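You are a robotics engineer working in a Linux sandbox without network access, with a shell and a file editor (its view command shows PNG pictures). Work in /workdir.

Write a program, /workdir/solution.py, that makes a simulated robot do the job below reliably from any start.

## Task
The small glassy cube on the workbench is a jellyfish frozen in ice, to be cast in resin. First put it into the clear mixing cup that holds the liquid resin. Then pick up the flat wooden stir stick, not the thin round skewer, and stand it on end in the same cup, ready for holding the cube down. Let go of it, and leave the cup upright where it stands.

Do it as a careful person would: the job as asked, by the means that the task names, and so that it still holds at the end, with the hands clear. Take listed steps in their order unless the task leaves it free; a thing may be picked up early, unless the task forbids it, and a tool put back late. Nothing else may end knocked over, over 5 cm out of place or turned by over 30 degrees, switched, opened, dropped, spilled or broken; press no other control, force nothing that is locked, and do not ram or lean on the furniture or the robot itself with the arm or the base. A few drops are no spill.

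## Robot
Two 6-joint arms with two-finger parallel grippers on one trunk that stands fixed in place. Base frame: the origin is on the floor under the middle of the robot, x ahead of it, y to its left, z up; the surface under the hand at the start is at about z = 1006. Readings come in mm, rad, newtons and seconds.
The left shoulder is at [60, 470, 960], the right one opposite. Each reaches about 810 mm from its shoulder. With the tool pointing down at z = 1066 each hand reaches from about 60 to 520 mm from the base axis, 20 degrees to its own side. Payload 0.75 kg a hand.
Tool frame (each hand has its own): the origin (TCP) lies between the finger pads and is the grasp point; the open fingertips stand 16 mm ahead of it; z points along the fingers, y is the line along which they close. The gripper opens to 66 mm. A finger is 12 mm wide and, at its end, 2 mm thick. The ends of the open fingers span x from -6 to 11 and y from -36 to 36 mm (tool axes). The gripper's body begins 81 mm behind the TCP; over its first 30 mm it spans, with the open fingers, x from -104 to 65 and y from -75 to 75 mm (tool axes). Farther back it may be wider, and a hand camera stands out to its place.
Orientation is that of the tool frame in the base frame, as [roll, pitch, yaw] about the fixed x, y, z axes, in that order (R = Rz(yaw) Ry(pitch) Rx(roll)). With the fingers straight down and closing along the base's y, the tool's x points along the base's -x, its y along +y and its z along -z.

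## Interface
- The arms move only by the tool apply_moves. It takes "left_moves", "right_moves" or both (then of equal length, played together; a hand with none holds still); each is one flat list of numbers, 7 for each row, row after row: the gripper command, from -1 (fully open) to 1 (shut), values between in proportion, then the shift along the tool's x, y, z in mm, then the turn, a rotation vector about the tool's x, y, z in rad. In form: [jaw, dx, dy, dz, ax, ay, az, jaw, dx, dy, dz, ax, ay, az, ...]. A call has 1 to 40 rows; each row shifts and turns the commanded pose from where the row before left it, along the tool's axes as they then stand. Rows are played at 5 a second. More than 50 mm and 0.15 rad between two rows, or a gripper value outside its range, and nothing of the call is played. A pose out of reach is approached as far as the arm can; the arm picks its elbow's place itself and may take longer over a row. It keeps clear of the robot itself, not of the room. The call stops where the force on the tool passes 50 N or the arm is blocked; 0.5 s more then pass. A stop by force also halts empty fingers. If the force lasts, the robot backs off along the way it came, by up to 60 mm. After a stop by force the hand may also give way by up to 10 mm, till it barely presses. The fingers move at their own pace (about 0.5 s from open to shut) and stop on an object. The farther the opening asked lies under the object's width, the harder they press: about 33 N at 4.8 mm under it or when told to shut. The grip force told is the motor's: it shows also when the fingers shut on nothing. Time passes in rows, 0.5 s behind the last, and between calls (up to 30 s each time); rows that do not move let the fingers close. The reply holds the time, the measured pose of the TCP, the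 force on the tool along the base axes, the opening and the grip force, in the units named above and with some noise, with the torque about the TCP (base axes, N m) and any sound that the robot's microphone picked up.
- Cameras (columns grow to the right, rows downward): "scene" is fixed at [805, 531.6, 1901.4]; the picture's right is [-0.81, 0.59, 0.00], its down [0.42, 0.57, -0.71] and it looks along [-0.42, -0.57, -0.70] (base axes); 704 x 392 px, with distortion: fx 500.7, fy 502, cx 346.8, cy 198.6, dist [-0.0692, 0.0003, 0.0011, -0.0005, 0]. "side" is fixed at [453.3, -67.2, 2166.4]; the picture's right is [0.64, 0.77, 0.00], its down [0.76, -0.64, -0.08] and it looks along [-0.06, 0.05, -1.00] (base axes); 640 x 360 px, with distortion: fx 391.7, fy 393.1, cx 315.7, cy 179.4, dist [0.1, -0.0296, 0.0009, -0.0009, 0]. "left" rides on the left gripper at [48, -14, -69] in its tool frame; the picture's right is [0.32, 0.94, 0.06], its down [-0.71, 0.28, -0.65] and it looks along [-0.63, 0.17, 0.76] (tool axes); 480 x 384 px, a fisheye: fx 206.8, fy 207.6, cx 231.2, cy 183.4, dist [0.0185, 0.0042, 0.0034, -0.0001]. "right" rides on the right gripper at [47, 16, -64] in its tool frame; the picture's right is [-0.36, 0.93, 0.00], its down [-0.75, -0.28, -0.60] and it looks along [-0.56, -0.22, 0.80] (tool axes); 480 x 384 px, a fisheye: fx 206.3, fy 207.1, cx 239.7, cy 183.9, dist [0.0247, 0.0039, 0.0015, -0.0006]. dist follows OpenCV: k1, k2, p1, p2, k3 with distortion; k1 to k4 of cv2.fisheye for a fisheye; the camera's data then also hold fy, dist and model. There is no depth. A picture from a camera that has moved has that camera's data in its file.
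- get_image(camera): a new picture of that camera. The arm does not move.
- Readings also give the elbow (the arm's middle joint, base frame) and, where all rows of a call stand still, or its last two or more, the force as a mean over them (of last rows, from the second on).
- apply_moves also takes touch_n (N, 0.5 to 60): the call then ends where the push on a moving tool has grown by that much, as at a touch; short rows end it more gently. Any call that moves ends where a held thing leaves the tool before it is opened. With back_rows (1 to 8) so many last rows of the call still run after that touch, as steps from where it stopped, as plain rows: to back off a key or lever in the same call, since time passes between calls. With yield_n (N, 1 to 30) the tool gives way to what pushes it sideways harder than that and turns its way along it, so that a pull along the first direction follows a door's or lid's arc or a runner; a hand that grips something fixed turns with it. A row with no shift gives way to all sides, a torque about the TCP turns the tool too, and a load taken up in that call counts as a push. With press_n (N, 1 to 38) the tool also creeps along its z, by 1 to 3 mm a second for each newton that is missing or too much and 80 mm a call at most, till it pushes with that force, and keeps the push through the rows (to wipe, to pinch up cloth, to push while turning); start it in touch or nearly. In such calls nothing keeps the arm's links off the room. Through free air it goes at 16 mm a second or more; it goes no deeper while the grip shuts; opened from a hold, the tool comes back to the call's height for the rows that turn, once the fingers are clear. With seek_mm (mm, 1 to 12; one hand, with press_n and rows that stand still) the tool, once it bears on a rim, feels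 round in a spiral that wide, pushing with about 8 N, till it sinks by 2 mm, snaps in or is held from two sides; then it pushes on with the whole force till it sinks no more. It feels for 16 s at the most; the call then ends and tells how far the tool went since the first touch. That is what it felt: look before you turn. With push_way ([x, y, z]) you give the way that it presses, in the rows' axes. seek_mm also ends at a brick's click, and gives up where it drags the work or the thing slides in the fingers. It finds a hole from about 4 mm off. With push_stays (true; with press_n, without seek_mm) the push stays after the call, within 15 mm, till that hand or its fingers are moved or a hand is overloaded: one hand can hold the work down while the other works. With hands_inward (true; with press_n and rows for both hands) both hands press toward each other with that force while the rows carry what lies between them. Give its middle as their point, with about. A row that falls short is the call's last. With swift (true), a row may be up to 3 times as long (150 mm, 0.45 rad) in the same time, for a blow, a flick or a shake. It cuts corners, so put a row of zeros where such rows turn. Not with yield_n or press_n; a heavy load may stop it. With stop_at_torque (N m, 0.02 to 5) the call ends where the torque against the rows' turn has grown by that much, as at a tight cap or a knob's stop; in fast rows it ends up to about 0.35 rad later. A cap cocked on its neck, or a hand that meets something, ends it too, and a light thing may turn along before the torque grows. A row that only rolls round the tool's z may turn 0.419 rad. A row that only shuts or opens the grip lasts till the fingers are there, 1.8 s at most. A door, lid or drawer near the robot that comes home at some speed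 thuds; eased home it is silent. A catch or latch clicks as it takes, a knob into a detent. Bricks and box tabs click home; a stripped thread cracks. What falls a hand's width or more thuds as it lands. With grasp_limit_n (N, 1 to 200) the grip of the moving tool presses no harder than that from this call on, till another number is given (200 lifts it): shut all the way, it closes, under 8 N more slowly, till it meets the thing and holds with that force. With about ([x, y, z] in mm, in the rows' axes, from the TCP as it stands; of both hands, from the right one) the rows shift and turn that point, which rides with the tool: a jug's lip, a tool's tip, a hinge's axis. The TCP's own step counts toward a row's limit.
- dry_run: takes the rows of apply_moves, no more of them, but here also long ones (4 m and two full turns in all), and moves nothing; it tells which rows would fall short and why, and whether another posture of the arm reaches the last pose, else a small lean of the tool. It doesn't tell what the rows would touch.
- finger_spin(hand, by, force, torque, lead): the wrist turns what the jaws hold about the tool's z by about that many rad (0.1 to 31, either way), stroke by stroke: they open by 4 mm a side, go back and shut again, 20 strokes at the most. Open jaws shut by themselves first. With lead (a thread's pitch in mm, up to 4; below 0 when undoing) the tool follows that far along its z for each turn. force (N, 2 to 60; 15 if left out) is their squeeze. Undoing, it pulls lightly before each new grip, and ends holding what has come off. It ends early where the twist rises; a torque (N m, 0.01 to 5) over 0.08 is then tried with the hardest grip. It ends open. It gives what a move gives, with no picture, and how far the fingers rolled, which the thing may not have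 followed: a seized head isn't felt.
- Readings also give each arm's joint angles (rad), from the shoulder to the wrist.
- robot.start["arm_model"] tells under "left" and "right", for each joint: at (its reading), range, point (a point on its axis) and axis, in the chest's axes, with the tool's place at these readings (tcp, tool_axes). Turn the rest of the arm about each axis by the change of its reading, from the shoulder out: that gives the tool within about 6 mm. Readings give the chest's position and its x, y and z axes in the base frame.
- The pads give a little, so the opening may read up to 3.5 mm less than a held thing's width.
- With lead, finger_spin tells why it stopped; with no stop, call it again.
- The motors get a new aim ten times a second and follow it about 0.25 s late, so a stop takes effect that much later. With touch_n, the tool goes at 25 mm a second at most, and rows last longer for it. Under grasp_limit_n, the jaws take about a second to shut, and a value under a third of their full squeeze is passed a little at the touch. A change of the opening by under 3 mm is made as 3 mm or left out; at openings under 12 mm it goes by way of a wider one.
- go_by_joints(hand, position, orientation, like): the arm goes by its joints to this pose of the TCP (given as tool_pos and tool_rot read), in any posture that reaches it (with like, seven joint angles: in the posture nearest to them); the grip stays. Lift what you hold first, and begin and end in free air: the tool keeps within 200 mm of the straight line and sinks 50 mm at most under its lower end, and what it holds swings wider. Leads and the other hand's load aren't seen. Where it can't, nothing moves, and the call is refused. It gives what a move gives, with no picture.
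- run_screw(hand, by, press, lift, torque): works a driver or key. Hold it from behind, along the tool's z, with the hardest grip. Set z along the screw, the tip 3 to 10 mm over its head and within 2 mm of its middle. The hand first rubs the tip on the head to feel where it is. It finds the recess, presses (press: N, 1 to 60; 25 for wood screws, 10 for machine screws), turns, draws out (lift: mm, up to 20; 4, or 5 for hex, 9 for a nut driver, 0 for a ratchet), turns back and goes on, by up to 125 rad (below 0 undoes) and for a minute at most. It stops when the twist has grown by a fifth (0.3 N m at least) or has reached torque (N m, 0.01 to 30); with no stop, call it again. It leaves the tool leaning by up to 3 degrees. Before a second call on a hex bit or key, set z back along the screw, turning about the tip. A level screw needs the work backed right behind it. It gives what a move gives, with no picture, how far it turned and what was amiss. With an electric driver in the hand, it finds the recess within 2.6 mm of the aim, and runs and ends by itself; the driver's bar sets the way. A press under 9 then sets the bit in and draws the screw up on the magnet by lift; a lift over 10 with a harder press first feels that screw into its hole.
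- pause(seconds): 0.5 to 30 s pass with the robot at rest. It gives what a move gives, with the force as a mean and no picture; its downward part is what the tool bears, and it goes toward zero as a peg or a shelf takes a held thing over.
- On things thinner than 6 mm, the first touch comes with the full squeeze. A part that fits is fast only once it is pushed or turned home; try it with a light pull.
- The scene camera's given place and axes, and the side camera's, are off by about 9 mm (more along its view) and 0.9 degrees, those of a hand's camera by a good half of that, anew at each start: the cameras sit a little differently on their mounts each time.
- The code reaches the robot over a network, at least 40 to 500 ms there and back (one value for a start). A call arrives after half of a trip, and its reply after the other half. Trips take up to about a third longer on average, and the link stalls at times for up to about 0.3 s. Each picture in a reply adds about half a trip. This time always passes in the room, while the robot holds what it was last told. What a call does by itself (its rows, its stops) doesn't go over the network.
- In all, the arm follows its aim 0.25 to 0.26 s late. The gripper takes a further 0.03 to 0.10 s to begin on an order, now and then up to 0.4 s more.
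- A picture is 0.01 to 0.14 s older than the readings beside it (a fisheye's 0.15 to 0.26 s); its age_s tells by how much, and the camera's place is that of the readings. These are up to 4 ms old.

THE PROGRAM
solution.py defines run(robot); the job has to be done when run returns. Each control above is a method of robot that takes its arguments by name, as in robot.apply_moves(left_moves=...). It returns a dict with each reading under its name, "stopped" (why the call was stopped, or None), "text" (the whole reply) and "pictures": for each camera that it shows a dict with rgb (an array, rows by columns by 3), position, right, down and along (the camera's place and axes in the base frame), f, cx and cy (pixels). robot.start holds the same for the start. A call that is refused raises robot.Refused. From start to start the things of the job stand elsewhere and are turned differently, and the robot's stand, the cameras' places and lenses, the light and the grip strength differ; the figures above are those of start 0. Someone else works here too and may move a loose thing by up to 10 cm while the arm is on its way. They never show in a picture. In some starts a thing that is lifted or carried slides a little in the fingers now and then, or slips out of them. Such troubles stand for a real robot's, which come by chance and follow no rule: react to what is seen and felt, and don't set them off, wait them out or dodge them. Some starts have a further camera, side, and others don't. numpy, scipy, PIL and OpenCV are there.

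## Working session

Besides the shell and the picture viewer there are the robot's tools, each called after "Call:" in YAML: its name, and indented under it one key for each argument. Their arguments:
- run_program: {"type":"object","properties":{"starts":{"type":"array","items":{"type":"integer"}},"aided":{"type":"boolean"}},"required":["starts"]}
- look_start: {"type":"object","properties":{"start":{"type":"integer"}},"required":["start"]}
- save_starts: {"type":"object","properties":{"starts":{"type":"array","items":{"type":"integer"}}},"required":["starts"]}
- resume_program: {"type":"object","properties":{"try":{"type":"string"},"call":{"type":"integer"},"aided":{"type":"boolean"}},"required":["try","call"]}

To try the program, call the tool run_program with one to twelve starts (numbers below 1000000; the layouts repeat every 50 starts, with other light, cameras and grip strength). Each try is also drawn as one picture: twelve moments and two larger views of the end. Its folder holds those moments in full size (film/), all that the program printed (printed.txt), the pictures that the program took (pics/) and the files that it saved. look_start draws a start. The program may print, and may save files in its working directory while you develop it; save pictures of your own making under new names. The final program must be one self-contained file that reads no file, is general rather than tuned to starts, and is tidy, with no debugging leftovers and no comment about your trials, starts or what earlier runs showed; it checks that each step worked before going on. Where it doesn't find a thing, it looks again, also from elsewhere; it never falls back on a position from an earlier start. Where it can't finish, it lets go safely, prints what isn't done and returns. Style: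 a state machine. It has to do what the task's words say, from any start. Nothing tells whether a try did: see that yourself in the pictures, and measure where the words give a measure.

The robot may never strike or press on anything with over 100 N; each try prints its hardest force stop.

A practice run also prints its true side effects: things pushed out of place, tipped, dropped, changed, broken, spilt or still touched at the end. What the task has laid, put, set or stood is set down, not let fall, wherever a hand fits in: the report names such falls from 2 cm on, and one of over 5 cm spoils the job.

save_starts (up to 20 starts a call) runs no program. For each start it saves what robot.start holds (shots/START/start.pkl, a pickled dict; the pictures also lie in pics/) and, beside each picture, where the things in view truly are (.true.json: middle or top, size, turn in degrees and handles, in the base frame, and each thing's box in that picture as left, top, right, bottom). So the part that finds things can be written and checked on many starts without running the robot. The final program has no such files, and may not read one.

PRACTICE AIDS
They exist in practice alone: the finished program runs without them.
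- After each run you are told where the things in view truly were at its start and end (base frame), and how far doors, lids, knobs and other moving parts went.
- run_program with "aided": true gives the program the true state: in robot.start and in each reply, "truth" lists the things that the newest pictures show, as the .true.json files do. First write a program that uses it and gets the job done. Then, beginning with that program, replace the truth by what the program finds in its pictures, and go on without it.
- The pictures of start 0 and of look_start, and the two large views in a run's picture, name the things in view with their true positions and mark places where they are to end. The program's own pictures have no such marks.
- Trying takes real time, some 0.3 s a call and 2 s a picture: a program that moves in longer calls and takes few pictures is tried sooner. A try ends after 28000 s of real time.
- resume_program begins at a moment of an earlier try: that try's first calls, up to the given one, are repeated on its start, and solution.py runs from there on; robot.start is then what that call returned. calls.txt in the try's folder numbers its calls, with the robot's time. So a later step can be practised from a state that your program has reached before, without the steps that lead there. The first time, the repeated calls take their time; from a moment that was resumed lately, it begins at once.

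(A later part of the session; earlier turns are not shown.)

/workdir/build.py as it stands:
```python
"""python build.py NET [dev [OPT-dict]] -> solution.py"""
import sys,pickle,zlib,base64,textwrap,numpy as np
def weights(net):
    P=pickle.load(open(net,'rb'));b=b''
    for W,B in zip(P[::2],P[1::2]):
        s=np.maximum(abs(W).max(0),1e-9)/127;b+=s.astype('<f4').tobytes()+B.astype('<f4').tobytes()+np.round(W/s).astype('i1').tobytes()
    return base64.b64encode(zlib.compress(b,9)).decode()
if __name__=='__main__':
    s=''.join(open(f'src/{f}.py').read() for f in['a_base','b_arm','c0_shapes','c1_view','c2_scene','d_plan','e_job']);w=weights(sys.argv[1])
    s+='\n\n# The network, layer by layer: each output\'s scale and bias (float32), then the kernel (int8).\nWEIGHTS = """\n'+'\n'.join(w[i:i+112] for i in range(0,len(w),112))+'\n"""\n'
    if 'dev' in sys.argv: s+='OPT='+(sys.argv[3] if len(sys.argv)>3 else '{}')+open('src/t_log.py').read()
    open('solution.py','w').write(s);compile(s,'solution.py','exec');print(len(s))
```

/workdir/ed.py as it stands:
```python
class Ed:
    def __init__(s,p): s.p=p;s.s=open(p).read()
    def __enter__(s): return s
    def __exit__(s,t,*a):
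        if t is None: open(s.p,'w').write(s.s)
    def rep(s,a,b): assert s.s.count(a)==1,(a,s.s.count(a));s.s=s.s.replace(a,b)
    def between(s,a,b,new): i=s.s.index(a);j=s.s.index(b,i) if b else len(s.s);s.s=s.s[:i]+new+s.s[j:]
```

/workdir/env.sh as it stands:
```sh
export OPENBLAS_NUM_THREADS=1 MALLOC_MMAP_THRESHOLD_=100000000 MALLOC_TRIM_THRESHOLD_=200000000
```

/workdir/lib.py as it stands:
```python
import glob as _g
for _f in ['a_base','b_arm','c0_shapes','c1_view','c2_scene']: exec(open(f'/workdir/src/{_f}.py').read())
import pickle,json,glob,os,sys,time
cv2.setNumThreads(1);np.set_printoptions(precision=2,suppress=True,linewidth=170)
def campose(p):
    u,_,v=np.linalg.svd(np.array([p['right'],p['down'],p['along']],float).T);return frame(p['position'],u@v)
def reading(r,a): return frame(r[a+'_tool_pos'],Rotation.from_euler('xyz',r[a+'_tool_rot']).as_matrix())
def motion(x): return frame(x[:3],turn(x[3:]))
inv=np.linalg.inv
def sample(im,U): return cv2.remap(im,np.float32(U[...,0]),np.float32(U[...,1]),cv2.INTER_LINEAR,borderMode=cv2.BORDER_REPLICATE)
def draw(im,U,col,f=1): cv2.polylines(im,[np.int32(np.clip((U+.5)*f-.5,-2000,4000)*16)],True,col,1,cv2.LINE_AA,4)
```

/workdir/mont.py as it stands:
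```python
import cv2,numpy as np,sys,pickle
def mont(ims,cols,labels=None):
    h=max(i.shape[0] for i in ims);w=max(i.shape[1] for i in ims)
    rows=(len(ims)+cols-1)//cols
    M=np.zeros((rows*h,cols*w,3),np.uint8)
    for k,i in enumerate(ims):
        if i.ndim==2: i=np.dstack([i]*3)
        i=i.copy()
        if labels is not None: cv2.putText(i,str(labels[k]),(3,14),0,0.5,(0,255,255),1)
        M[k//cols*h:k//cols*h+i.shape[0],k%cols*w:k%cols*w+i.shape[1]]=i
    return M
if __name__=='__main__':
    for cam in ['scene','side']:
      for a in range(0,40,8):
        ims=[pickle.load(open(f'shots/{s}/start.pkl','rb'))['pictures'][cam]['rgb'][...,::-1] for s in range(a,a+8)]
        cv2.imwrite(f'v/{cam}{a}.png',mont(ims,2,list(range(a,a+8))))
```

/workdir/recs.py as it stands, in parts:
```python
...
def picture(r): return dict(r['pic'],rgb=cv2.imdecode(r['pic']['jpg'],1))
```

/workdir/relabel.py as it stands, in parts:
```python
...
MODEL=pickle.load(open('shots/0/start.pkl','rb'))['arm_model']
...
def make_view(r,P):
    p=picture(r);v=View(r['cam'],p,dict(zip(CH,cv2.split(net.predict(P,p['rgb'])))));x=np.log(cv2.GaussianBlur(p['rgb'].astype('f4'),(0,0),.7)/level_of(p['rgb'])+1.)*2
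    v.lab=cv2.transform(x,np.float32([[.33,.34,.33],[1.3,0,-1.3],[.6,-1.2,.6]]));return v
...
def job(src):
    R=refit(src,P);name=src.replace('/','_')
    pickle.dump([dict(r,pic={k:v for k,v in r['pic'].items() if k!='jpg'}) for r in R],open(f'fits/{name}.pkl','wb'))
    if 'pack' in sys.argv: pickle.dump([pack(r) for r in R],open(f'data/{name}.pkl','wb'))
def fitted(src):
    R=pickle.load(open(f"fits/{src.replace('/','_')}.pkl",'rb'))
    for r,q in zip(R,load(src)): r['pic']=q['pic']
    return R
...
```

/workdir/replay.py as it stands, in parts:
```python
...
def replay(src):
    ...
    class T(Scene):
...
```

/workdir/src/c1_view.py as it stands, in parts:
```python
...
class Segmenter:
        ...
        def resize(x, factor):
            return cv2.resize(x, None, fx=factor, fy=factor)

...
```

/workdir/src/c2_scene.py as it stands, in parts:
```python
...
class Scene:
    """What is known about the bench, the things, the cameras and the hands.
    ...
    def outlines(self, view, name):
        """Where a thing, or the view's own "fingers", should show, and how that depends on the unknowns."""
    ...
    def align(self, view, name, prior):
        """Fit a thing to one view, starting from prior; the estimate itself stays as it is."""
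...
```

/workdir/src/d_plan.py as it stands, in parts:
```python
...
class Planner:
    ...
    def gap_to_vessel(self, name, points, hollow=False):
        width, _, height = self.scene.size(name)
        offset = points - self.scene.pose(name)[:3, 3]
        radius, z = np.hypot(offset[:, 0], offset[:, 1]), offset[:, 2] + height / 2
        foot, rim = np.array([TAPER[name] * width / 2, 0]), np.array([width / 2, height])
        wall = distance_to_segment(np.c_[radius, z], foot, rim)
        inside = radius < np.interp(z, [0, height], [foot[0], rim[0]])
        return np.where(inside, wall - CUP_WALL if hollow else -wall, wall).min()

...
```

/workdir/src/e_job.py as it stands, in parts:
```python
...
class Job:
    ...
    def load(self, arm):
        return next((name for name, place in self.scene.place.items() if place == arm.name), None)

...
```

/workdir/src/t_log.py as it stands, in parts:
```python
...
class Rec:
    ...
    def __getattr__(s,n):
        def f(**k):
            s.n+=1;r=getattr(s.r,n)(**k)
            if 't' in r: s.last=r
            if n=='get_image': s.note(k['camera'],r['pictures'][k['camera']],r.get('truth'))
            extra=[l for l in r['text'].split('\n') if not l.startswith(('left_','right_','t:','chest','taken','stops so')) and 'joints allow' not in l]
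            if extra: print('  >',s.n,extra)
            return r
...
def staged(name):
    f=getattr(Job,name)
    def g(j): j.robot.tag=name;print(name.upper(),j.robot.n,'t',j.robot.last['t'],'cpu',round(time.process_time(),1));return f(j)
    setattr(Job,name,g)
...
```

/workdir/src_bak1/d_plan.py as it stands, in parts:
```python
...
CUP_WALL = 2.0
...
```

```bash
cd /workdir && . ./env.sh; python - <<'E'
from ed import Ed
with Ed('src/d_plan.py') as e:
    e.rep("        return np.where(inside, wall - CUP_WALL if hollow else -wall, wall).min()","        return np.where(inside, wall - CUP_WALL if hollow else np.maximum(z - height, -wall), wall).min()")
with Ed('src/t_log.py') as e:
    e.rep("            if extra: print","""            if OPT.get('spy') and n=='apply_moves' and s.tag in('grip','lift','sweep') and s.job.thing=='stick' and s.job.arm.jaw>.5:
                s.n+=1;a=s.job.arm.name;T={t['name']:t for t in s.r.get_image(camera=a)['truth']};print('     spy',s.n,k.get('grasp_limit_n'),r[a+'_gripper_width'],r[a+'_tool_pos'],r[a+'_tool_rot'],[(T[N]['centre'],T[N]['yaw'],T[N]['tilt']) for N in('stir stick','stick tin') if N in T])
            if extra: print""")
    e.rep("j.robot.tag=name;","j.robot.tag=name;j.robot.job=j;")
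E
python build.py nets/r2.pkl dev "dict(spy=1)"; while pgrep -f "relabel.py|replay.py" >/dev/null; do sleep 5; done; sleep 3; sed 's/  */ /g' relabel2.log
```

```text
334379
first bench 44 mean [-2.6] sd [4.2] max [11.7]
first cube 44 mean [-0.1 -0.8 -2.7 0.3] sd [3. 3.5 4.1 3.5] max [ 5.9 11.7 11.6 15.5]
first stick 44 mean [-0.1 -1.5 -2.6 0. ] sd [3. 3.6 4.1 0.3] max [ 6.6 12. 11.6 0.6]
first cup 44 mean [-0.1 -1.1 -3.3 -0. ] sd [3.1 3.4 3.9 0. ] max [ 7.4 11.6 11.3 0. ]
first tin 44 mean [-0.4 -1.1 -3.1 -0. ] sd [2.9 3.6 3.9 0. ] max [ 6. 12. 11.4 0. ]
cube high 55 mean [-0.4 -0. 1.5 0.5] sd [1.9 2.6 2.3 0.7] max [ 8.8 16.3 10.4 2.7]
 unseen 1 [('013_start24', 11, '-..')]
cube mid 56 mean [-0.6 -0.1 1.4 0.4] sd [1.5 2.4 2.3 0.5] max [ 6.5 15.4 10.8 1.8]
cube low 56 mean [-0.7 -0.1 1.1 0.4] sd [1.4 2.3 2.2 0.4] max [ 6. 14.6 11. 1.3]
cube at 56 mean [-0.8 -0. 0.6 0.4] sd [1.4 2.2 2.2 0.5] max [ 6.1 14. 11.6 1.6]
cube held 118 mean [-0.5 -0.1 0.2 0.1] sd [1.6 2.1 2. 0.6] max [ 8.6 14.8 12.5 2.1]
cube cupview 44 mean [-0.6 -0.1 0.3 0.1] sd [2.5 1.9 0.9 0.9] max [15.2 11.9 3.4 2.6]
cube entry 46 mean [-0.9 -0.1 0.3 0.2] sd [2.6 2. 1.1 0.8] max [15.2 12.2 3.8 2.5]
cube entry cup 46 mean [-0.1 -0.2 1. ] sd [2.6 2.1 1. ] max [16.3 13.8 3.7]
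cube entry rel 46 mean [-0.8 0.1 -0.7] sd [1.2 0.7 1. ] max [5.8 1.7 3.2]
 votes [1.9 2. 2. 2.1 2.1 2.2 2.2 2.3] [1. 1. 1.1 1.2 1.2 1.2 1.3 1.3]
stick high 81 mean [ 0.4 -0.1 0.7 0. ] sd [1.5 0.8 2.1 0.2] max [ 8.6 5.6 11.1 0.7]
stick mid 74 mean [ 0.4 -0.1 0.1 0. ] sd [1.5 0.6 2.1 0.2] max [ 8.4 4.2 12. 0.7]
stick low 81 mean [ 0.2 -0.1 -0.2 0.1] sd [1.4 0.5 1.9 0.3] max [ 8.4 3.6 12.4 0.9]
stick at 67 mean [ 0.3 -0.1 -0.3 0.1] sd [1.3 0.5 1.9 0.3] max [ 8.2 3.2 12.4 1.1]
stick held 126 mean [-0.3 -0.8 0.8 -0.1] sd [ 1.4 7.6 12.7 2.1] max [ 8.4 82.5 138.7 23.2]
stick cupview 40 mean [ 0.4 -0.3 0.6 0.5] sd [1.5 1.4 1.8 1.8] max [6.4 6.4 8.6 6.6]
stick entry 42 mean [ 0.4 -0.1 0.5 -1.3] sd [1.7 1.6 1.2 5.8] max [ 9.8 6.7 4.9 34.9]
stick entry cup 42 mean [0.6 0.1 0.2] sd [1.5 1.5 1.7] max [9.3 6.4 5.6]
stick entry rel 42 mean [-0.2 -0.2 0.3] sd [0.7 0.9 1.2] max [2.7 3.5 3.2]
 votes [1.6 2. 2.2 2.2 2.4 2.4 2.5 2.5] [0.7 1. 1.2 1.2 1.3 1.4 1.4 1.5]
63
('009_start58', 32, 'view', 'stick', 'M+6', 'bench', 'bench', [-11.0, -105.0, 0.0])
('010_start82', 37, 'sweep', 'stick', 'M+9', 'bench', 'bench', [-12.0, 43.0, 2.0])
('010_start84', 36, 'sweep', 'stick', 'M+9', 'bench', 'bench', [0.0, -57.0, -2.0])
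('010_start84', 46, 'sweep', 'stick', 'M+8', 'bench', 'bench', [-14.0, -48.0, -2.0])
('010_start84', 47, 'fail', 'stick', '+7', 'bench', 'bench', [-5.0, -16.0, -2.0])
('011_start1', 42, 'held', 'stick', 'M+70', 'right', 'right', [-2.0, -4.0, 17.0])
('011_start10', 27, 'out', 'stick', 'M+6', 'bench', 'bench', [-9.0, -34.0, 0.0])
('011_start11', 28, 'view', 'stick', 'M+7', 'bench', 'bench', [-13.0, -127.0, 3.0])
('011_start2', 45, 'view', 'stick', 'M+7', 'bench', 'bench', [-14.0, -98.0, -1.0])
('011_start23', 4, 'survey', 'cube', 'D+8888', 'bench', 'bench', [-1.0, 3.0, -8.0])
('011_start23', 4, 'survey', 'cup', 'D+8988', 'bench', 'bench', [1.0, 2.0, -8.0])
('011_start23', 4, 'survey', 'stick', 'D+6855', 'bench', 'bench', [-1.0, 1.0, -8.0])
('011_start23', 4, 'survey', 'tin', 'D+7998', 'bench', 'bench', [-0.0, 1.0, -8.0])
('011_start23', 8, 'view', 'cube', '+.', 'bench', 'bench', [-1.0, 3.0, -6.0])
('011_start23', 20, 'survey', 'cube', '+888', 'bench', 'bench', [-1.0, 2.0, -1.0])
('011_start23', 20, 'survey', 'cup', '+898', 'bench', 'bench', [-1.0, 2.0, -2.0])
('011_start23', 20, 'survey', 'stick', '+685', 'bench', 'bench', [-2.0, 3.0, -1.0])
('011_start23', 20, 'survey', 'tin', '+898', 'bench', 'bench', [-2.0, 3.0, -2.0])
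('011_start23', 44, 'survey', 'cup', '+8988', 'bench', 'bench', [-1.0, 3.0, -1.0])
('011_start23', 44, 'survey', 'stick', '+6835', 'bench', 'bench', [-2.0, 3.0, -0.0])
('011_start23', 44, 'survey', 'tin', '+8998', 'bench', 'bench', [-1.0, 3.0, -1.0])
('011_start23', 92, 'survey', 'cup', '+8988', 'bench', 'bench', [-1.0, 2.0, -2.0])
('011_start23', 92, 'survey', 'tin', '+7998', 'bench', 'bench', [-2.0, 2.0, -1.0])
('011_start7', 29, 'view', 'stick', 'M+6', 'bench', 'bench', [4.0, -18.0, -0.0])
('011_start7', 34, 'view', 'stick', 'M+6', 'bench', 'bench', [8.0, -89.0, 1.0])
cpu 0.14180128442183018 1.4303907060000043
```

```bash
cd /workdir && . ./env.sh; python - <<'E' | sed 's/  */ /g'
from lib import *
RR=pickle.load(open('replay.pkl','rb'));M=pickle.load(open('mounts.pkl','rb'))
for R in RR:
    for a in('left','right'):
        E=[o['things'][o['target']].get('near',o['things'][o['target']].get('rel',np.zeros(3))[:3]) for o in R if o['tag'] in('low','at') and o['cam']==a]
        if E and np.linalg.norm(E,axis=1).max()>3: s=int(R[0]['src'].split('start')[1]);print(R[0]['src'],a,np.mean(E,0),abs(np.array(E)).max(0),M.get((s,a))*[1,1,1,57,57,57] if (s,a) in M else None)
O=[o for r in RR for o in r]
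bad=[(o['src'][5:],o['i'],o['tag'],n,t['v'],t['true'],t['place'],t['abs'].round().tolist() if 'abs' in t else None) for o in O for n,t in o['things'].items() if t['v'] and t['true']!='odd' and(t['place']!=t['true'] or 'rel' in t and '+' in t['v'] and np.linalg.norm(t['abs'][:3])>17)]
print(len(bad),*bad[10:],sep='\n')
E
```

```text
runs/010_start113 right [-8.26 -3.42 -8.19] [8.37 3.63 8.27] [-3.77 5.87 2.04 0.06 0.08 -0.77]
runs/010_start78 left [-1.8 1.4 2.24] [1.86 1.6 2.27] [-3.68 -0.22 -3.83 -0.1 -0.02 0.29]
runs/010_start82 left [-0.93 -0.11 1.29] [1.83 0.25 2.46] [-3.1 -0.45 -2.87 0.02 0.09 -0.29]
runs/011_start11 right [-0.09 -0.75 1.32] [1.75 1.61 2.67] [ -2.68 1.96 -10.61 -0.05 -0.17 -0.18]
runs/011_start23 left [ 5.67 6.44 -8.18] [5.7 6.82 8.57] [-4.86 2.79 1.89 0.55 0.34 -1.36]
runs/011_start23 right [-0.27 0.57 -3.78] [ 1.67 2.09 12.41] [ 3.66 3.24 -2.75 0.29 0.27 -0.02]
runs/011_start3 right [ 0.08 -0.8 1.41] [1.79 1.12 2.87] [-0.45 3.93 -1.49 -0.2 -0.24 0.35]
runs/011_start4 left [-1.59 0.6 2.49] [1.87 1.5 3.27] [ 0.44 2.53 3.19 -0.1 -0.04 -0. ]
runs/012_start19 left [-1.35 0.73 1.43] [2.31 1.07 2.82] [-2.06 2.05 0.14 -0.34 -0.24 0.41]
runs/012_start21 left [-2.62 0.74 2.5 ] [2.68 0.74 3.03] [ 1.51 -1.42 -0.97 -0.05 0.09 -0.19]
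runs/013_start27 left [-1.18 1.49 2.17] [1.35 1.65 2.72] [ 2.13 -8.17 -5.8 0.28 0.23 -0.32]
runs/013_start28 left [ 6.01 -14.28 -11.28] [ 6.05 14.56 11.6 ] [-1.5 6.37 -6.13 -0.16 0.1 0.76]
runs/013_start33 right [ 2.2 -0.28 0.93] [2.95 0.31 1.23] [-5.29 1.6 6.58 -0.52 -0.18 -0.23]
18
('011_start7', 34, 'view', 'stick', 'M+6', 'bench', 'bench', [8.0, -89.0, 1.0])
('012_start12', 29, 'view', 'stick', 'D-', 'bench', None, None)
('012_start17', 20, 'fail', 'cube', 'D-', 'bench', None, None)
('013_start24', 58, 'in', 'stick', 'M+76', 'right', 'right', [-19.0, -13.0, 1.0])
('013_start30', 53, 'held', 'stick', '+05', 'right', 'right', [4.0, -37.0, 56.0])
('013_start31', 44, 'held', 'stick', 'M+76', 'right', 'right', [-7.0, -16.0, 12.0])
('013_start31', 46, 'fail', 'stick', 'D-', 'bench', None, None)
('013_start33', 52, 'view', 'stick', 'D-', 'bench', None, None)
```

Call:
run_program:
  starts: [235,211,233,208]
  aided: true

```text
start 235: the program ran to its end; ended at 150 s after 141 calls; force stops 0; side effects: jellyfish ice does not stay where it was left; picture: runs/020_start235/film.png
truly, at the start (base frame, mm): jellyfish ice cube middle [422.0, 196.0, 834.0], turned -111.0 degrees; mixing cup middle [551.0, -83.0, 875.0], turned -151.0 degrees; stir stick middle [430.0, -229.0, 818.0], turned -108.0 degrees; stick tin middle [377.0, -223.0, 868.0], turned -118.0 degrees; bamboo skewer middle [548.0, -176.0, 817.0], turned -29.0 degrees; sanding block middle [501.0, -376.0, 828.0], turned -134.0 degrees; blue dye bottle cap middle [649.0, 104.0, 900.0], turned -107.0 degrees; tongs middle [601.0, -357.0, 831.0], turned -46.0 degrees
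truly, at the end (base frame, mm): jellyfish ice cube middle [564.0, -81.0, 892.0], turned -174.0 degrees; mixing cup middle [551.0, -83.0, 875.0], turned -151.0 degrees; stir stick middle [525.0, -83.0, 906.0], turned -141.0 degrees; stick tin middle [377.0, -223.0, 868.0], turned -118.0 degrees; sanding block middle [501.0, -376.0, 828.0], turned -134.0 degrees; sanding block middle [443.0, -565.0, 828.0], turned -50.0 degrees; tongs middle [601.0, -357.0, 831.0], turned -46.0 degrees
truly, parts that move: kitchen scale tare button slides from 0 (shut) to 2 (open) mm: -0 at the start, -0 to -0 on the way, -0 at the end
Done: put the cube into the cup
Done: stand the stir stick in the cup

start 211: the program ran to its end; ended at 164 s after 136 calls; force stops 0; side effects: none; picture: runs/020_start211/film.png
truly, at the start (base frame, mm): jellyfish ice cube middle [322.0, 111.0, 884.0], turned -41.0 degrees; mixing cup middle [357.0, -72.0, 925.0], turned -73.0 degrees; stir stick middle [344.0, -248.0, 868.0], turned -93.0 degrees; stick tin middle [296.0, -238.0, 918.0], turned -148.0 degrees; bamboo skewer middle [466.0, -176.0, 868.0], turned 21.0 degrees; sanding block middle [373.0, -399.0, 879.0], turned -82.0 degrees; tongs middle [554.0, -288.0, 881.0], turned -54.0 degrees; hard felt polishing block middle [469.0, -448.0, 881.0], turned -83.0 degrees; ice cube mould middle [616.0, 553.0, 890.0], turned -25.0 degrees; sanding block middle [391.0, -516.0, 879.0], turned -99.0 degrees
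truly, at the end (base frame, mm): jellyfish ice cube middle [365.0, -69.0, 944.0], turned -71.0 degrees; mixing cup middle [357.0, -72.0, 925.0], turned -73.0 degrees; stir stick middle [334.0, -85.0, 960.0], turned -114.0 degrees; stick tin middle [296.0, -238.0, 918.0], turned -148.0 degrees; sanding block middle [373.0, -399.0, 879.0], turned -82.0 degrees; sanding block middle [391.0, -516.0, 879.0], turned -99.0 degrees; hard felt polishing block middle [469.0, -448.0, 881.0], turned -83.0 degrees; bamboo skewer middle [466.0, -176.0, 868.0], turned 21.0 degrees; tongs middle [554.0, -288.0, 881.0], turned -54.0 degrees
truly, parts that move: kitchen scale tare button slides from 0 (shut) to 2 (open) mm: -0 at the start, -0 to -0 on the way, -0 at the end
Done: put the cube into the cup
Done: stand the stir stick in the cup

start 233: the program ran to its end; ended at 157 s after 133 calls; force stops 0; side effects: none; picture: runs/020_start233/film.png
truly, at the start (base frame, mm): jellyfish ice cube middle [299.0, 271.0, 899.0], turned 117.0 degrees; mixing cup middle [338.0, -27.0, 945.0], turned -82.0 degrees; stir stick middle [325.0, -220.0, 881.0], turned -111.0 degrees; sanding block middle [319.0, -523.0, 892.0], turned -61.0 degrees; sanding block middle [321.0, -400.0, 892.0], turned -54.0 degrees; hard felt polishing block middle [452.0, -475.0, 894.0], turned -106.0 degrees; stick tin middle [274.0, -213.0, 936.0], turned -76.0 degrees; tongs middle [505.0, -243.0, 894.0], turned 31.0 degrees; kitchen scale tare button middle [636.0, 453.0, 899.0], slid to -0.0 (shut 0.0, open 2.0); vacuum chamber lid middle [626.0, -749.0, 1040.0], turned to -0.0 degrees (shut 0.0, open 105.0); bamboo skewer middle [470.0, -161.0, 881.0], turned -9.0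 degrees
truly, at the end (base frame, mm): jellyfish ice cube middle [350.0, -20.0, 956.0], turned 121.0 degrees; mixing cup middle [338.0, -27.0, 945.0], turned -82.0 degrees; stir stick middle [310.0, -42.0, 981.0], turned -138.0 degrees; stick tin middle [274.0, -213.0, 936.0], turned -76.0 degrees; sanding block middle [321.0, -400.0, 892.0], turned -54.0 degrees; sanding block middle [319.0, -523.0, 892.0], turned -61.0 degrees; hard felt polishing block middle [452.0, -475.0, 894.0], turned -106.0 degrees; tongs middle [505.0, -243.0, 894.0], turned 31.0 degrees; bamboo skewer middle [482.0, -161.0, 881.0], turned -6.0 degrees
truly, parts that move: kitchen scale tare button slides from 0 (shut) to 2 (open) mm: -0 at the start, -0 to -0 on the way, -0 at the end; vacuum chamber lid turns from 0 (shut) to 105 (open) degrees: -0 at the start, -0 to -0 on the way, -0 at the end
Done: put the cube into the cup
Done: stand the stir stick in the cup

start 208: the program ran to its end; ended at 197 s after 149 calls; force stops 0; side effects: none; picture: runs/020_start208/film.png
truly, at the start (base frame, mm): jellyfish ice cube middle [370.0, 171.0, 881.0], turned 117.0 degrees; mixing cup middle [582.0, 24.0, 926.0], turned -124.0 degrees; stir stick middle [481.0, -211.0, 863.0], turned -97.0 degrees; stick tin middle [425.0, -191.0, 918.0], turned -55.0 degrees; blue dye bottle cap middle [620.0, 150.0, 956.0], turned -30.0 degrees; blue dye bottle middle [620.0, 150.0, 911.0], turned -30.0 degrees
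truly, at the end (base frame, mm): jellyfish ice cube middle [595.0, 29.0, 938.0], turned 112.0 degrees; mixing cup middle [582.0, 24.0, 926.0], turned -125.0 degrees; stir stick middle [552.0, 19.0, 960.0], turned -129.0 degrees; stick tin middle [414.0, -189.0, 918.0], turned -55.0 degrees; sanding block middle [496.0, -423.0, 873.0], turned -97.0 degrees; kitchen scale tare button middle [529.0, 470.0, 881.0], slid to -0.0 (shut 0.0, open 2.0)
truly, parts that move: kitchen scale tare button slides from 0 (shut) to 2 (open) mm: -0 at the start, -0 to -0 on the way, -0 at the end; curing box drawer slides from 0 (shut) to 129 (open) mm: 0 at the start, 0 to 0 on the way, 0 at the end
Done: put the cube into the cup
Done: stand the stir stick in the cup
```

```bash
cd /workdir && . ./env.sh; ls runs/020_start235; grep -rl "does not stay" runs --include=*.txt --include=*.json | head; grep -h -A16 "^GRIP" runs/020_start208/out.txt | tail -17 | sed 's/  */ /g'; grep -h -A12 "^LIFT" runs/020_start208/out.txt | tail -8| sed 's/  */ /g'; tail -22 runs/020_start235/out.txt | sed 's/  */ /g'; python - <<'E'
from relabel import *
from mont import mont
P=pickle.load(open('nets/r2.pkl','rb'));ims=[]
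for src,a in(('runs/010_start113','right'),('runs/011_start23','left'),('runs/013_start28','left')):
    R=fitted(src);r=[r for r in R if r['cam']==a and r['tag']=='high'][0];v=make_view(r,P);arm=Arm(NS(start=dict(r['read'],arm_model=MODEL,pictures={a:r['pic']})),a);S=Scene({a:arm},[a])
    f=S.align(v,'fingers',S.filter);print(f.filter[a+' camera']*[1,1,1,57,57,57],f.filter.strain,v.lens.centre)
    im=cv2.resize(np.uint8(255*(picture(r)['rgb'][...,::-1]/255)**.7),None,fx=1.3,fy=1.3,interpolation=cv2.INTER_CUBIC)
    for x,col in((0,(0,0,255)),(f.filter[a+' camera'],(0,255,0)),(MNT[r['start'],a],(255,255,0))):
        S.filter[a+' camera']=x
        for o in S.outlines(v,'fingers'): draw(im,o.pixels,col,1.3)
    ims.append(im[100:])
cv2.imwrite('v/a.png',mont(ims,2))
E
```

```text
calls.txt
film
film.png
log.pkl
out.txt
pics
printed.txt
solution.py
GRIP 68 t 100.0 cpu 13.9
 touched [ 0.1 -0.8 -0.7] 4.8
 look 83 31 stick:+8[ 2.7 -3.2 0.9]
 grasp ('right', 34, 'tilt', 30, array([ 473.2, -296.9, 880.7]), 'changed', 0.7, 'tip', array([ 0.6, -0.2, -0.1]), 'skew', -0.5)
 spy 85 4 31.9 [464.7, -293.6, 875.8] [3.112, 0.482, -1.674] [([481.0, -211.0, 863.0], -97.0, 0), ([425.0, -191.0, 918.0], -55.0, 0)]
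 spy 87 7.5 27.5 [464.2, -293.5, 875.8] [3.11, 0.48, -1.674] [([481.0, -211.0, 863.0], -98.0, 0), ([425.0, -191.0, 918.0], -55.0, 0)]
 spy 89 10 22.3 [464.0, -293.3, 875.8] [3.11, 0.48, -1.674] [([480.0, -211.0, 863.0], -98.0, 0), ([425.0, -191.0, 918.0], -55.0, 0)]
 spy 91 14 22.1 [464.0, -293.2, 875.8] [3.11, 0.48, -1.674] [([480.0, -210.0, 863.0], -98.0, 0), ([425.0, -191.0, 918.0], -55.0, 0)]
 spy 93 200 21.6 [464.2, -293.0, 875.9] [3.11, 0.482, -1.672] [([481.0, -210.0, 863.0], -98.0, 0), ([425.0, -191.0, 918.0], -55.0, 0)]
 shut 21.6 5.4
LIFT 93 t 127.6 cpu 14.5
 sidestep [-14.9 2. 0. ] [ 0. -0. -6.8] gap -4.1 3.1
 spy 95 None 21.6 [457.4, -292.9, 875.8] [3.133, 0.48, -1.791] [([485.0, -213.0, 863.0], -106.0, 1), ([425.0, -191.0, 918.0], -55.0, 0)]
 spy 97 None 21.6 [451.3, -291.4, 875.9] [3.124, 0.48, -1.789] [([478.0, -211.0, 863.0], -105.0, 0), ([425.0, -191.0, 918.0], -55.0, 0)]
 spy 99 None 21.6 [436.9, -290.6, 904.0] [3.068, 0.455, -1.796] [([460.0, -209.0, 891.0], -104.0, 3), ([414.0, -189.0, 918.0], -55.0, 0)]
 sidestep [ 1.3 -15.8 0. ] [ 0. -0. -6.8] gap -11.1 5.3
 spy 101 None 21.6 [440.9, -301.9, 908.8] [3.079, 0.455, -1.901] [([473.0, -223.0, 896.0], -110.0, 2), ([414.0, -189.0, 918.0], -55.0, 0)]
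 sidestep [ 1.3 -15.8 0. ] [ 0. -0. -6.8] gap -11.1 5.3
 spy 101 None 21.6 [440.9, -301.9, 908.8] [3.079, 0.455, -1.901] [([473.0, -223.0, 896.0], -110.0, 2), ([414.0, -189.0, 918.0], -55.0, 0)]
 spy 103 None 21.6 [437.8, -305.8, 905.1] [3.07, 0.45, -1.917] [([471.0, -228.0, 891.0], -111.0, 3), ([414.0, -189.0, 918.0], -55.0, 0)]
 spy 105 None 21.6 [436.6, -308.0, 942.1] [3.063, 0.447, -1.925] [([470.0, -229.0, 930.0], -111.0, 3), ([414.0, -189.0, 918.0], -55.0, 0)]
 sidestep [ 4.7 -1.8 0. ] [ 0. 0. -4.6] gap 3.8 17.2
 spy 107 None 21.6 [444.1, -310.9, 945.9] [3.077, 0.445, -1.998] [([483.0, -234.0, 933.0], -116.0, 3), ([414.0, -189.0, 918.0], -55.0, 0)]
 spy 109 None 21.6 [442.3, -309.7, 943.6] [3.075, 0.447, -2.006] [([481.0, -234.0, 931.0], -116.0, 3), ([414.0, -189.0, 918.0], -55.0, 0)]
 spy 111 None 21.6 [438.8, -310.0, 981.3] [3.06, 0.438, -2.007] [([477.0, -232.0, 969.0], -115.0, 4), ([414.0, -189.0, 918.0], -55.0, 0)]
 spy 98 None 19.4 [414.8, -303.7, 873.7] [3.088, 0.527, -2.068] [([439.0, -235.0, 853.0], -114.0, 2), ([377.0, -223.0, 868.0], -118.0, 0)]
 spy 100 None 19.4 [410.6, -305.2, 870.3] [3.079, 0.52, -2.077] [([435.0, -236.0, 849.0], -115.0, 2), ([377.0, -223.0, 868.0], -118.0, 0)]
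 spy 102 None 19.4 [405.6, -305.7, 912.2] [3.072, 0.522, -2.08] [([431.0, -238.0, 890.0], -115.0, 2), ([377.0, -223.0, 868.0], -118.0, 0)]
 sidestep [ 4.5 -2.2 0. ] [-0. 0. -2.3] gap 9.8 17.1
 spy 104 None 19.4 [408.6, -307.3, 913.6] [3.067, 0.52, -2.112] [([436.0, -241.0, 891.0], -117.0, 2), ([377.0, -223.0, 868.0], -118.0, 0)]
 spy 106 None 19.4 [412.8, -307.3, 955.2] [3.065, 0.523, -2.124] [([443.0, -242.0, 930.0], -118.0, 4), ([377.0, -223.0, 868.0], -118.0, 0)]
 spy 108 None 19.4 [412.5, -306.8, 996.3] [3.066, 0.529, -2.117] [([443.0, -243.0, 971.0], -118.0, 4), ([377.0, -223.0, 868.0], -118.0, 0)]
 look 113 35 cup:+9982[-0.2 0.1 -0.9] stick:+8719[-1.3 0.6 -0.9] held[-51.2 0.1 50.5] pitch -31 tin:+9779[-1.2 1.7 -1.4]
 delivery (14, [65, 65, 65, 65, 65, 65], 'off', 530)
CARRY 113 t 113.0 cpu 12.5
 look 119 39 cup:+9989[-0.1 0.4 -0.8] stick:+4619[-0.6 1.6 -0.4] held[-51.1 0. 50.3] pitch -31 tin:+997.[-1.4 2.1 -1.4]
 delivery (10, [64, 64, 64, 64, 64, 64], 'off', 187)
 look 125 43 cup:+9989[ 0.1 0.6 -0.8] stick:+6519[-0.6 -0.8 -0.7] held[-52.6 -0.2 51.7] pitch -32 tin:+997.[-1.3 2.2 -1.4]
 delivery (7, [64, 64, 64, 64, 64, 64], 'off', 4)
INSERT 125 t 125.0 cpu 14.1
VERIFY 133 t 140.0 cpu 14.2
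 in cup stick 3.33 bench 0.98
 look 141 47 cup:+9988[-0.2 -0. -1.6] stick:D+ tin:+9989[-2. 1.5 -2.3]
CHOOSE 141 t 149.8 cpu 14.7
WITHDRAW 141 t 149.8 cpu 14.7
Done: put the cube into the cup
Done: stand the stir stick in the cup
[-1.01 -0.07 13.13  0.    0.01  0.01] 4.6221648280694945 [237.3 200.6]
[-0.2  -2.71 14.19 -0.03  0.04 -0.02] 6.006711762978391 [233.4 189.7]
[-4.01  0.25 13.44 -0.09 -0.1  -0.  ] 6.4154264034773405 [240.1 197. ]
```

View /workdir/v/a.png

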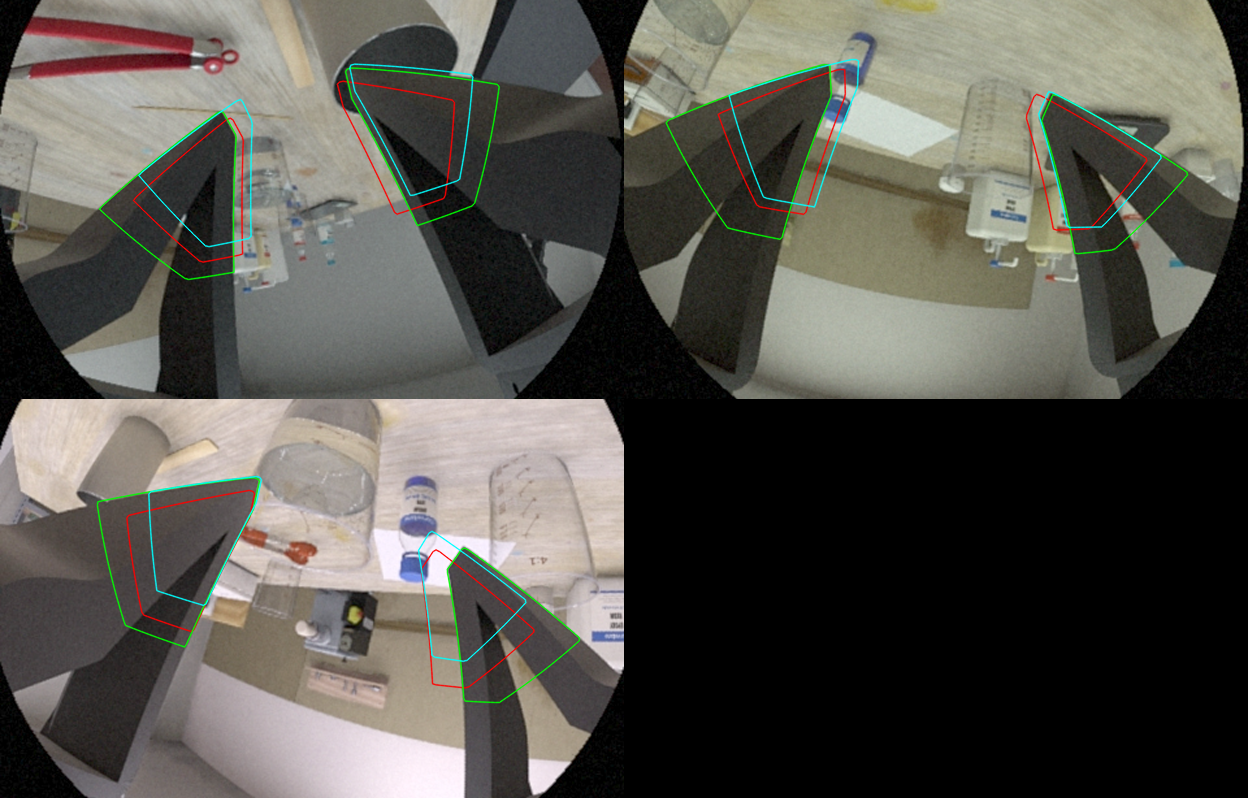

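```bash
cd /workdir && tail -18 runs/020_start235/calls.txt | cut -c1-150; cat runs/020_start235/printed.txt; cat > solution.py <<'E'
def run(robot):
    for dt in [.5]*6+[1]*5+[3]*5+[10]*3:
        T={t['name']:t for t in robot.get_image(camera='side')['truth']}
        print(robot.pause(seconds=dt)['t'],[(T[N]['centre'],T[N]['yaw'],T[N]['tilt'],T[N]['foot_top_z']) for N in('jellyfish ice cube','stir stick') if N in T])
E
```

```text
124 125.3 s get_image
125 125.4 s get_image
126 127.0 s apply_moves
127 128.9 s apply_moves
128 130.7 s apply_moves
129 132.1 s apply_moves
130 134.3 s apply_moves
131 136.7 s apply_moves
132 137.7 s apply_moves
133 140.0 s apply_moves
134 141.9 s apply_moves
135 142.9 s apply_moves
136 148.7 s apply_moves
137 149.8 s pause
138 149.8 s get_image
139 149.9 s get_image
140 150.1 s get_image
141 150.2 s get_image
Done: put the cube into the cup
Done: stand the stir stick in the cup
```

Call:
resume_program:
  try: "020_start235"
  call: 137
  aided: true

```text
start 235: the program ran to its end; ended at 216 s after 38 calls; force stops 0; side effects: none; picture: runs/021_start235/film.png
truly, at the start (base frame, mm): jellyfish ice cube middle [422.0, 196.0, 834.0], turned -111.0 degrees; mixing cup middle [551.0, -83.0, 875.0], turned -151.0 degrees; stir stick middle [430.0, -229.0, 818.0], turned -108.0 degrees; stick tin middle [377.0, -223.0, 868.0], turned -118.0 degrees; bamboo skewer middle [548.0, -176.0, 817.0], turned -29.0 degrees; sanding block middle [501.0, -376.0, 828.0], turned -134.0 degrees; blue dye bottle cap middle [649.0, 104.0, 900.0], turned -107.0 degrees; tongs middle [601.0, -357.0, 831.0], turned -46.0 degrees
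truly, at the end (base frame, mm): jellyfish ice cube middle [565.0, -82.0, 893.0], turned -180.0 degrees; mixing cup middle [551.0, -83.0, 875.0], turned -151.0 degrees; stir stick middle [525.0, -83.0, 907.0], turned -142.0 degrees; stick tin middle [377.0, -223.0, 868.0], turned -118.0 degrees; sanding block middle [501.0, -376.0, 828.0], turned -134.0 degrees; sanding block middle [443.0, -565.0, 828.0], turned -50.0 degrees; tongs middle [601.0, -357.0, 831.0], turned -46.0 degrees
truly, parts that move: kitchen scale tare button slides from 0 (shut) to 2 (open) mm: -0 at the start, -0 to -0 on the way, -0 at the end
151.0 [([564.0, -81.0, 893.0], -173.0, 3, [874.0, 913.0]), ([526.0, -83.0, 906.0], -142.0, 116, [820.0, 992.0])]
152.2 [([564.0, -81.0, 893.0], -174.0, 3, [874.0, 912.0]), ([525.0, -83.0, 906.0], -142.0, 116, [820.0, 992.0])]
153.3 [([565.0, -81.0, 893.0], -175.0, 3, [873.0, 912.0]), ([525.0, -83.0, 906.0], -142.0, 116, [820.0, 992.0])]
154.5 [([565.0, -81.0, 893.0], -175.0, 3, [873.0, 912.0]), ([525.0, -83.0, 906.0], -142.0, 116, [820.0, 992.0])]
155.7 [([565.0, -82.0, 893.0], -176.0, 3, [874.0, 913.0]), ([525.0, -83.0, 906.0], -142.0, 116, [821.0, 992.0])]
156.9 [([565.0, -82.0, 893.0], -177.0, 3, [873.0, 912.0]), ([525.0, -83.0, 906.0], -142.0, 116, [821.0, 992.0])]
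158.6 [([565.0, -82.0, 893.0], -179.0, 3, [874.0, 912.0]), ([525.0, -83.0, 906.0], -142.0, 116, [821.0, 992.0])]
160.3 [([565.0, -82.0, 893.0], -179.0, 3, [873.0, 912.0]), ([525.0, -83.0, 906.0], -142.0, 116, [821.0, 992.0])]
162.0 [([565.0, -82.0, 893.0], -179.0, 3, [873.0, 912.0]), ([525.0, -83.0, 906.0], -142.0, 116, [821.0, 992.0])]
163.7 [([565.0, -82.0, 893.0], -179.0, 3, [873.0, 912.0]), ([525.0, -83.0, 906.0], -142.0, 116, [821.0, 992.0])]
165.3 [([565.0, -82.0, 893.0], -179.0, 3, [873.0, 912.0]), ([525.0, -83.0, 907.0], -142.0, 116, [821.0, 992.0])]
169.0 [([565.0, -82.0, 893.0], -180.0, 3, [874.0, 912.0]), ([525.0, -83.0, 907.0], -142.0, 116, [821.0, 992.0])]
172.7 [([565.0, -82.0, 893.0], -180.0, 3, [873.0, 912.0]), ([525.0, -83.0, 907.0], -142.0, 116, [821.0, 992.0])]
176.4 [([565.0, -82.0, 891.0], -180.0, 3, [871.0, 910.0]), ([525.0, -83.0, 907.0], -141.0, 115, [821.0, 993.0])]
180.1 [([565.0, -82.0, 894.0], -180.0, 3, [874.0, 913.0]), ([525.0, -83.0, 907.0], -142.0, 116, [822.0, 992.0])]
183.8 [([565.0, -82.0, 892.0], -180.0, 3, [873.0, 911.0]), ([525.0, -83.0, 907.0], -141.0, 116, [821.0, 993.0])]
194.5 [([565.0, -82.0, 893.0], -180.0, 3, [874.0, 913.0]), ([525.0, -83.0, 907.0], -142.0, 116, [822.0, 992.0])]
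205.2 [([565.0, -82.0, 893.0], -180.0, 3, [874.0, 913.0]), ([525.0, -83.0, 907.0], -142.0, 116, [822.0, 993.0])]
215.8 [([565.0, -82.0, 893.0], -180.0, 3, [874.0, 913.0]), ([525.0, -83.0, 907.0], -142.0, 116, [822.0, 993.0])]
```

```bash
cd /workdir && cat > solution.py <<'E'
def run(robot):
    for k in range(4):
        C=[];S=[]
        for i in range(50):
            T={t['name']:t for t in robot.get_image(camera='side')['truth']}
            C.append(T['jellyfish ice cube']);S.append(T['stir stick'])
        print('t',robot.pause(seconds=.5)['t'])
        for L in(C,S):
            print('z',*[int(t['centre'][2]+sum(t['foot_top_z'])-L[0]['centre'][2]-sum(L[0]['foot_top_z'])) for t in L],'| x',*sorted({t['centre'][0] for t in L}),'yaw',*sorted({t['yaw'] for t in L}),'tilt',*sorted({t['tilt'] for t in L}))
E
```

```text
(no output)
```

Call:
resume_program:
  try: "020_start235"
  call: 137
  aided: true

```text
start 235: the program ran to its end; ended at 177 s after 204 calls; force stops 0; side effects: none; picture: runs/022_start235/film.png
truly, at the start (base frame, mm): jellyfish ice cube middle [422.0, 196.0, 834.0], turned -111.0 degrees; mixing cup middle [551.0, -83.0, 875.0], turned -151.0 degrees; stir stick middle [430.0, -229.0, 818.0], turned -108.0 degrees; stick tin middle [377.0, -223.0, 868.0], turned -118.0 degrees; bamboo skewer middle [548.0, -176.0, 817.0], turned -29.0 degrees; sanding block middle [501.0, -376.0, 828.0], turned -134.0 degrees; blue dye bottle cap middle [649.0, 104.0, 900.0], turned -107.0 degrees; tongs middle [601.0, -357.0, 831.0], turned -46.0 degrees
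truly, at the end (base frame, mm): jellyfish ice cube middle [565.0, -82.0, 893.0], turned -180.0 degrees; mixing cup middle [551.0, -83.0, 875.0], turned -151.0 degrees; stir stick middle [525.0, -83.0, 907.0], turned -142.0 degrees; stick tin middle [377.0, -223.0, 868.0], turned -118.0 degrees; sanding block middle [501.0, -376.0, 828.0], turned -134.0 degrees; sanding block middle [443.0, -565.0, 828.0], turned -50.0 degrees; tongs middle [601.0, -357.0, 831.0], turned -46.0 degrees
t 156.6
z 0 1 1 -1 -4 -1 -1 -1 -1 -1 -1 -1 -1 -1 0 1 1 2 -4 -2 -2 -2 -2 -2 -2 -2 -1 -1 0 1 1 -2 -3 -1 -1 -2 -2 -2 -2 -2 -1 -1 0 0 1 1 -3 -2 -2 -2 | x 564.0 565.0 yaw -177.0 -176.0 -175.0 -174.0 -173.0 tilt 3
z 0 0 1 0 0 0 0 0 0 0 0 0 0 0 1 1 1 1 0 0 0 0 0 0 0 0 0 1 1 1 1 0 0 0 0 0 0 0 0 0 1 1 1 1 1 1 0 0 1 1 | x 525.0 526.0 yaw -142.0 -141.0 tilt 115 116
t 163.4
z 0 2 3 2 2 2 2 2 2 3 4 4 5 5 3 1 2 2 2 2 2 2 3 3 4 4 5 5 0 2 2 2 2 2 2 2 2 4 4 4 5 5 2 1 2 2 2 2 2 2 | x 565.0 yaw -179.0 -178.0 tilt 3
z 0 1 1 1 1 1 1 1 1 1 1 1 1 1 1 1 1 1 1 1 1 1 1 1 1 1 1 1 1 1 1 1 1 1 1 1 1 2 2 2 2 2 1 1 1 1 1 1 1 1 | x 525.0 526.0 yaw -143.0 -142.0 tilt 115 116
t 170.3
z 0 0 0 1 2 2 3 3 3 -1 2 6 10 13 17 -12 2 1 -2 -1 -1 -1 -1 -1 -1 0 0 0 0 0 0 1 1 2 2 2 -2 0 0 0 0 0 1 2 2 2 3 3 -2 0 | x 565.0 yaw -180.0 -179.0 -178.0 tilt 3
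z 0 0 0 0 0 0 0 0 0 0 0 1 1 2 1 0 0 0 0 0 0 0 0 0 0 0 0 0 0 0 0 0 0 0 0 0 0 0 0 0 0 0 0 0 0 0 0 0 0 0 | x 525.0 526.0 yaw -145.0 -144.0 -143.0 -142.0 -141.0 -140.0 tilt 113 116 117 118
t 177.1
z 0 1 0 -4 -2 -2 -2 -2 -2 -2 -2 -1 0 0 0 1 1 1 -1 -3 -6 -8 -3 -2 -3 -3 -3 -3 -3 -3 -3 -2 -2 -2 -2 -2 -2 0 0 0 0 1 -4 -2 -2 -2 -2 -2 -2 0 | x 565.0 yaw -180.0 tilt 3
z 0 1 0 0 0 0 0 0 0 0 0 0 0 0 1 1 1 1 0 0 1 1 0 0 0 0 0 0 0 0 0 0 0 0 0 0 0 0 0 1 1 1 1 0 0 0 0 0 0 0 | x 525.0 yaw -142.0 -141.0 tilt 115 116
```

```bash
cd /workdir
cat > solution.py <<'E'
def run(robot):
    for k in range(5):
        C=[]
        for i in range(50):
            T={t['name']:t for t in robot.get_image(camera='side')['truth']}
            C.append(T['jellyfish ice cube'])
        print('t',robot.pause(seconds=.5)['t'],C[0]['centre'])
        for L in(C,):
            print('z',*[int(t['centre'][2]+sum(t['foot_top_z'])-L[0]['centre'][2]-sum(L[0]['foot_top_z'])) for t in L],'| x',*sorted({t['centre'][0] for t in L}),'yaw',*sorted({t['yaw'] for t in L}),'tilt',*sorted({t['tilt'] for t in L}))
E
```

```text
(no output)
```

Call:
resume_program:
  try: "020_start235"
  call: 57
  aided: true

```text
start 235: the program ran to its end; ended at 101 s after 255 calls; force stops 0; side effects: none; picture: runs/023_start235/film.png
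truly, at the start (base frame, mm): jellyfish ice cube middle [422.0, 196.0, 834.0], turned -111.0 degrees; mixing cup middle [551.0, -83.0, 875.0], turned -151.0 degrees; stir stick middle [430.0, -229.0, 818.0], turned -108.0 degrees; stick tin middle [377.0, -223.0, 868.0], turned -118.0 degrees; bamboo skewer middle [548.0, -176.0, 817.0], turned -29.0 degrees; sanding block middle [501.0, -376.0, 828.0], turned -134.0 degrees; blue dye bottle cap middle [649.0, 104.0, 900.0], turned -107.0 degrees; tongs middle [601.0, -357.0, 831.0], turned -46.0 degrees
truly, at the end (base frame, mm): jellyfish ice cube middle [553.0, -86.0, 892.0], turned -150.0 degrees; mixing cup middle [551.0, -83.0, 875.0], turned -151.0 degrees; stir stick middle [430.0, -229.0, 818.0], turned -108.0 degrees; bamboo skewer middle [548.0, -176.0, 817.0], turned -29.0 degrees; blue dye bottle cap middle [649.0, 104.0, 900.0], turned -107.0 degrees; blue dye bottle middle [649.0, 104.0, 860.0], turned -107.0 degrees; stick tin middle [377.0, -223.0, 868.0], turned -118.0 degrees; tongs middle [601.0, -357.0, 831.0], turned -46.0 degrees; sanding block middle [501.0, -376.0, 828.0], turned -134.0 degrees; spare mixing cup middle [690.0, 238.0, 873.0], turned -131.0 degrees; spare mixing cup middle [795.0, -347.0, 873.0], turned -174.0 degrees; paper towel middle [895.0, 72.0, 817.0], its own corners [[830.0, 200.0, 817.0], [764.0, 14.0, 817.0], [959.0, -55.0, 818.0], [1025.0, 130.0, 819.0]], 100% lying open; sanding block middle [443.0, -565.0, 828.0], turned -50.0 degrees
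truly, parts that move: kitchen scale tare button slides from 0 (shut) to 2 (open) mm: -0 at the start, -0 to -0 on the way, -0 at the end
t 74.0 [553.0, -86.0, 891.0]
z 0 0 0 0 0 0 0 0 0 0 1 1 1 1 1 1 1 1 1 1 1 1 1 1 1 1 1 1 1 1 1 1 1 1 1 1 1 1 1 1 1 1 1 1 1 1 1 1 1 1 | x 553.0 yaw -150.0 tilt 11
t 80.8 [553.0, -86.0, 892.0]
z 0 0 0 0 0 0 0 0 0 0 0 0 0 0 0 0 0 0 0 0 0 0 0 0 0 0 0 0 0 0 0 0 0 0 0 0 0 0 0 0 0 0 0 0 0 0 0 0 0 0 | x 553.0 yaw -150.0 tilt 11
t 87.6 [553.0, -86.0, 892.0]
z 0 0 0 0 0 0 0 0 0 0 0 0 0 0 0 0 0 0 0 0 0 0 0 0 0 0 0 0 0 0 0 0 0 0 0 0 0 0 0 0 0 0 0 0 0 0 0 0 0 0 | x 553.0 yaw -150.0 tilt 11
t 94.4 [553.0, -86.0, 892.0]
z 0 0 0 0 0 0 0 0 0 0 0 0 0 0 0 0 0 0 0 0 0 0 0 0 0 0 0 0 0 0 0 0 0 0 0 0 0 0 0 0 0 0 0 0 0 0 0 0 0 0 | x 553.0 yaw -150.0 tilt 11
t 101.3 [553.0, -86.0, 892.0]
z 0 0 0 0 0 0 0 0 0 0 0 0 0 0 0 0 0 0 0 0 0 0 0 0 0 0 0 0 0 0 0 0 0 0 0 0 0 0 0 0 0 0 0 0 0 0 0 0 0 0 | x 553.0 yaw -150.0 tilt 11
```

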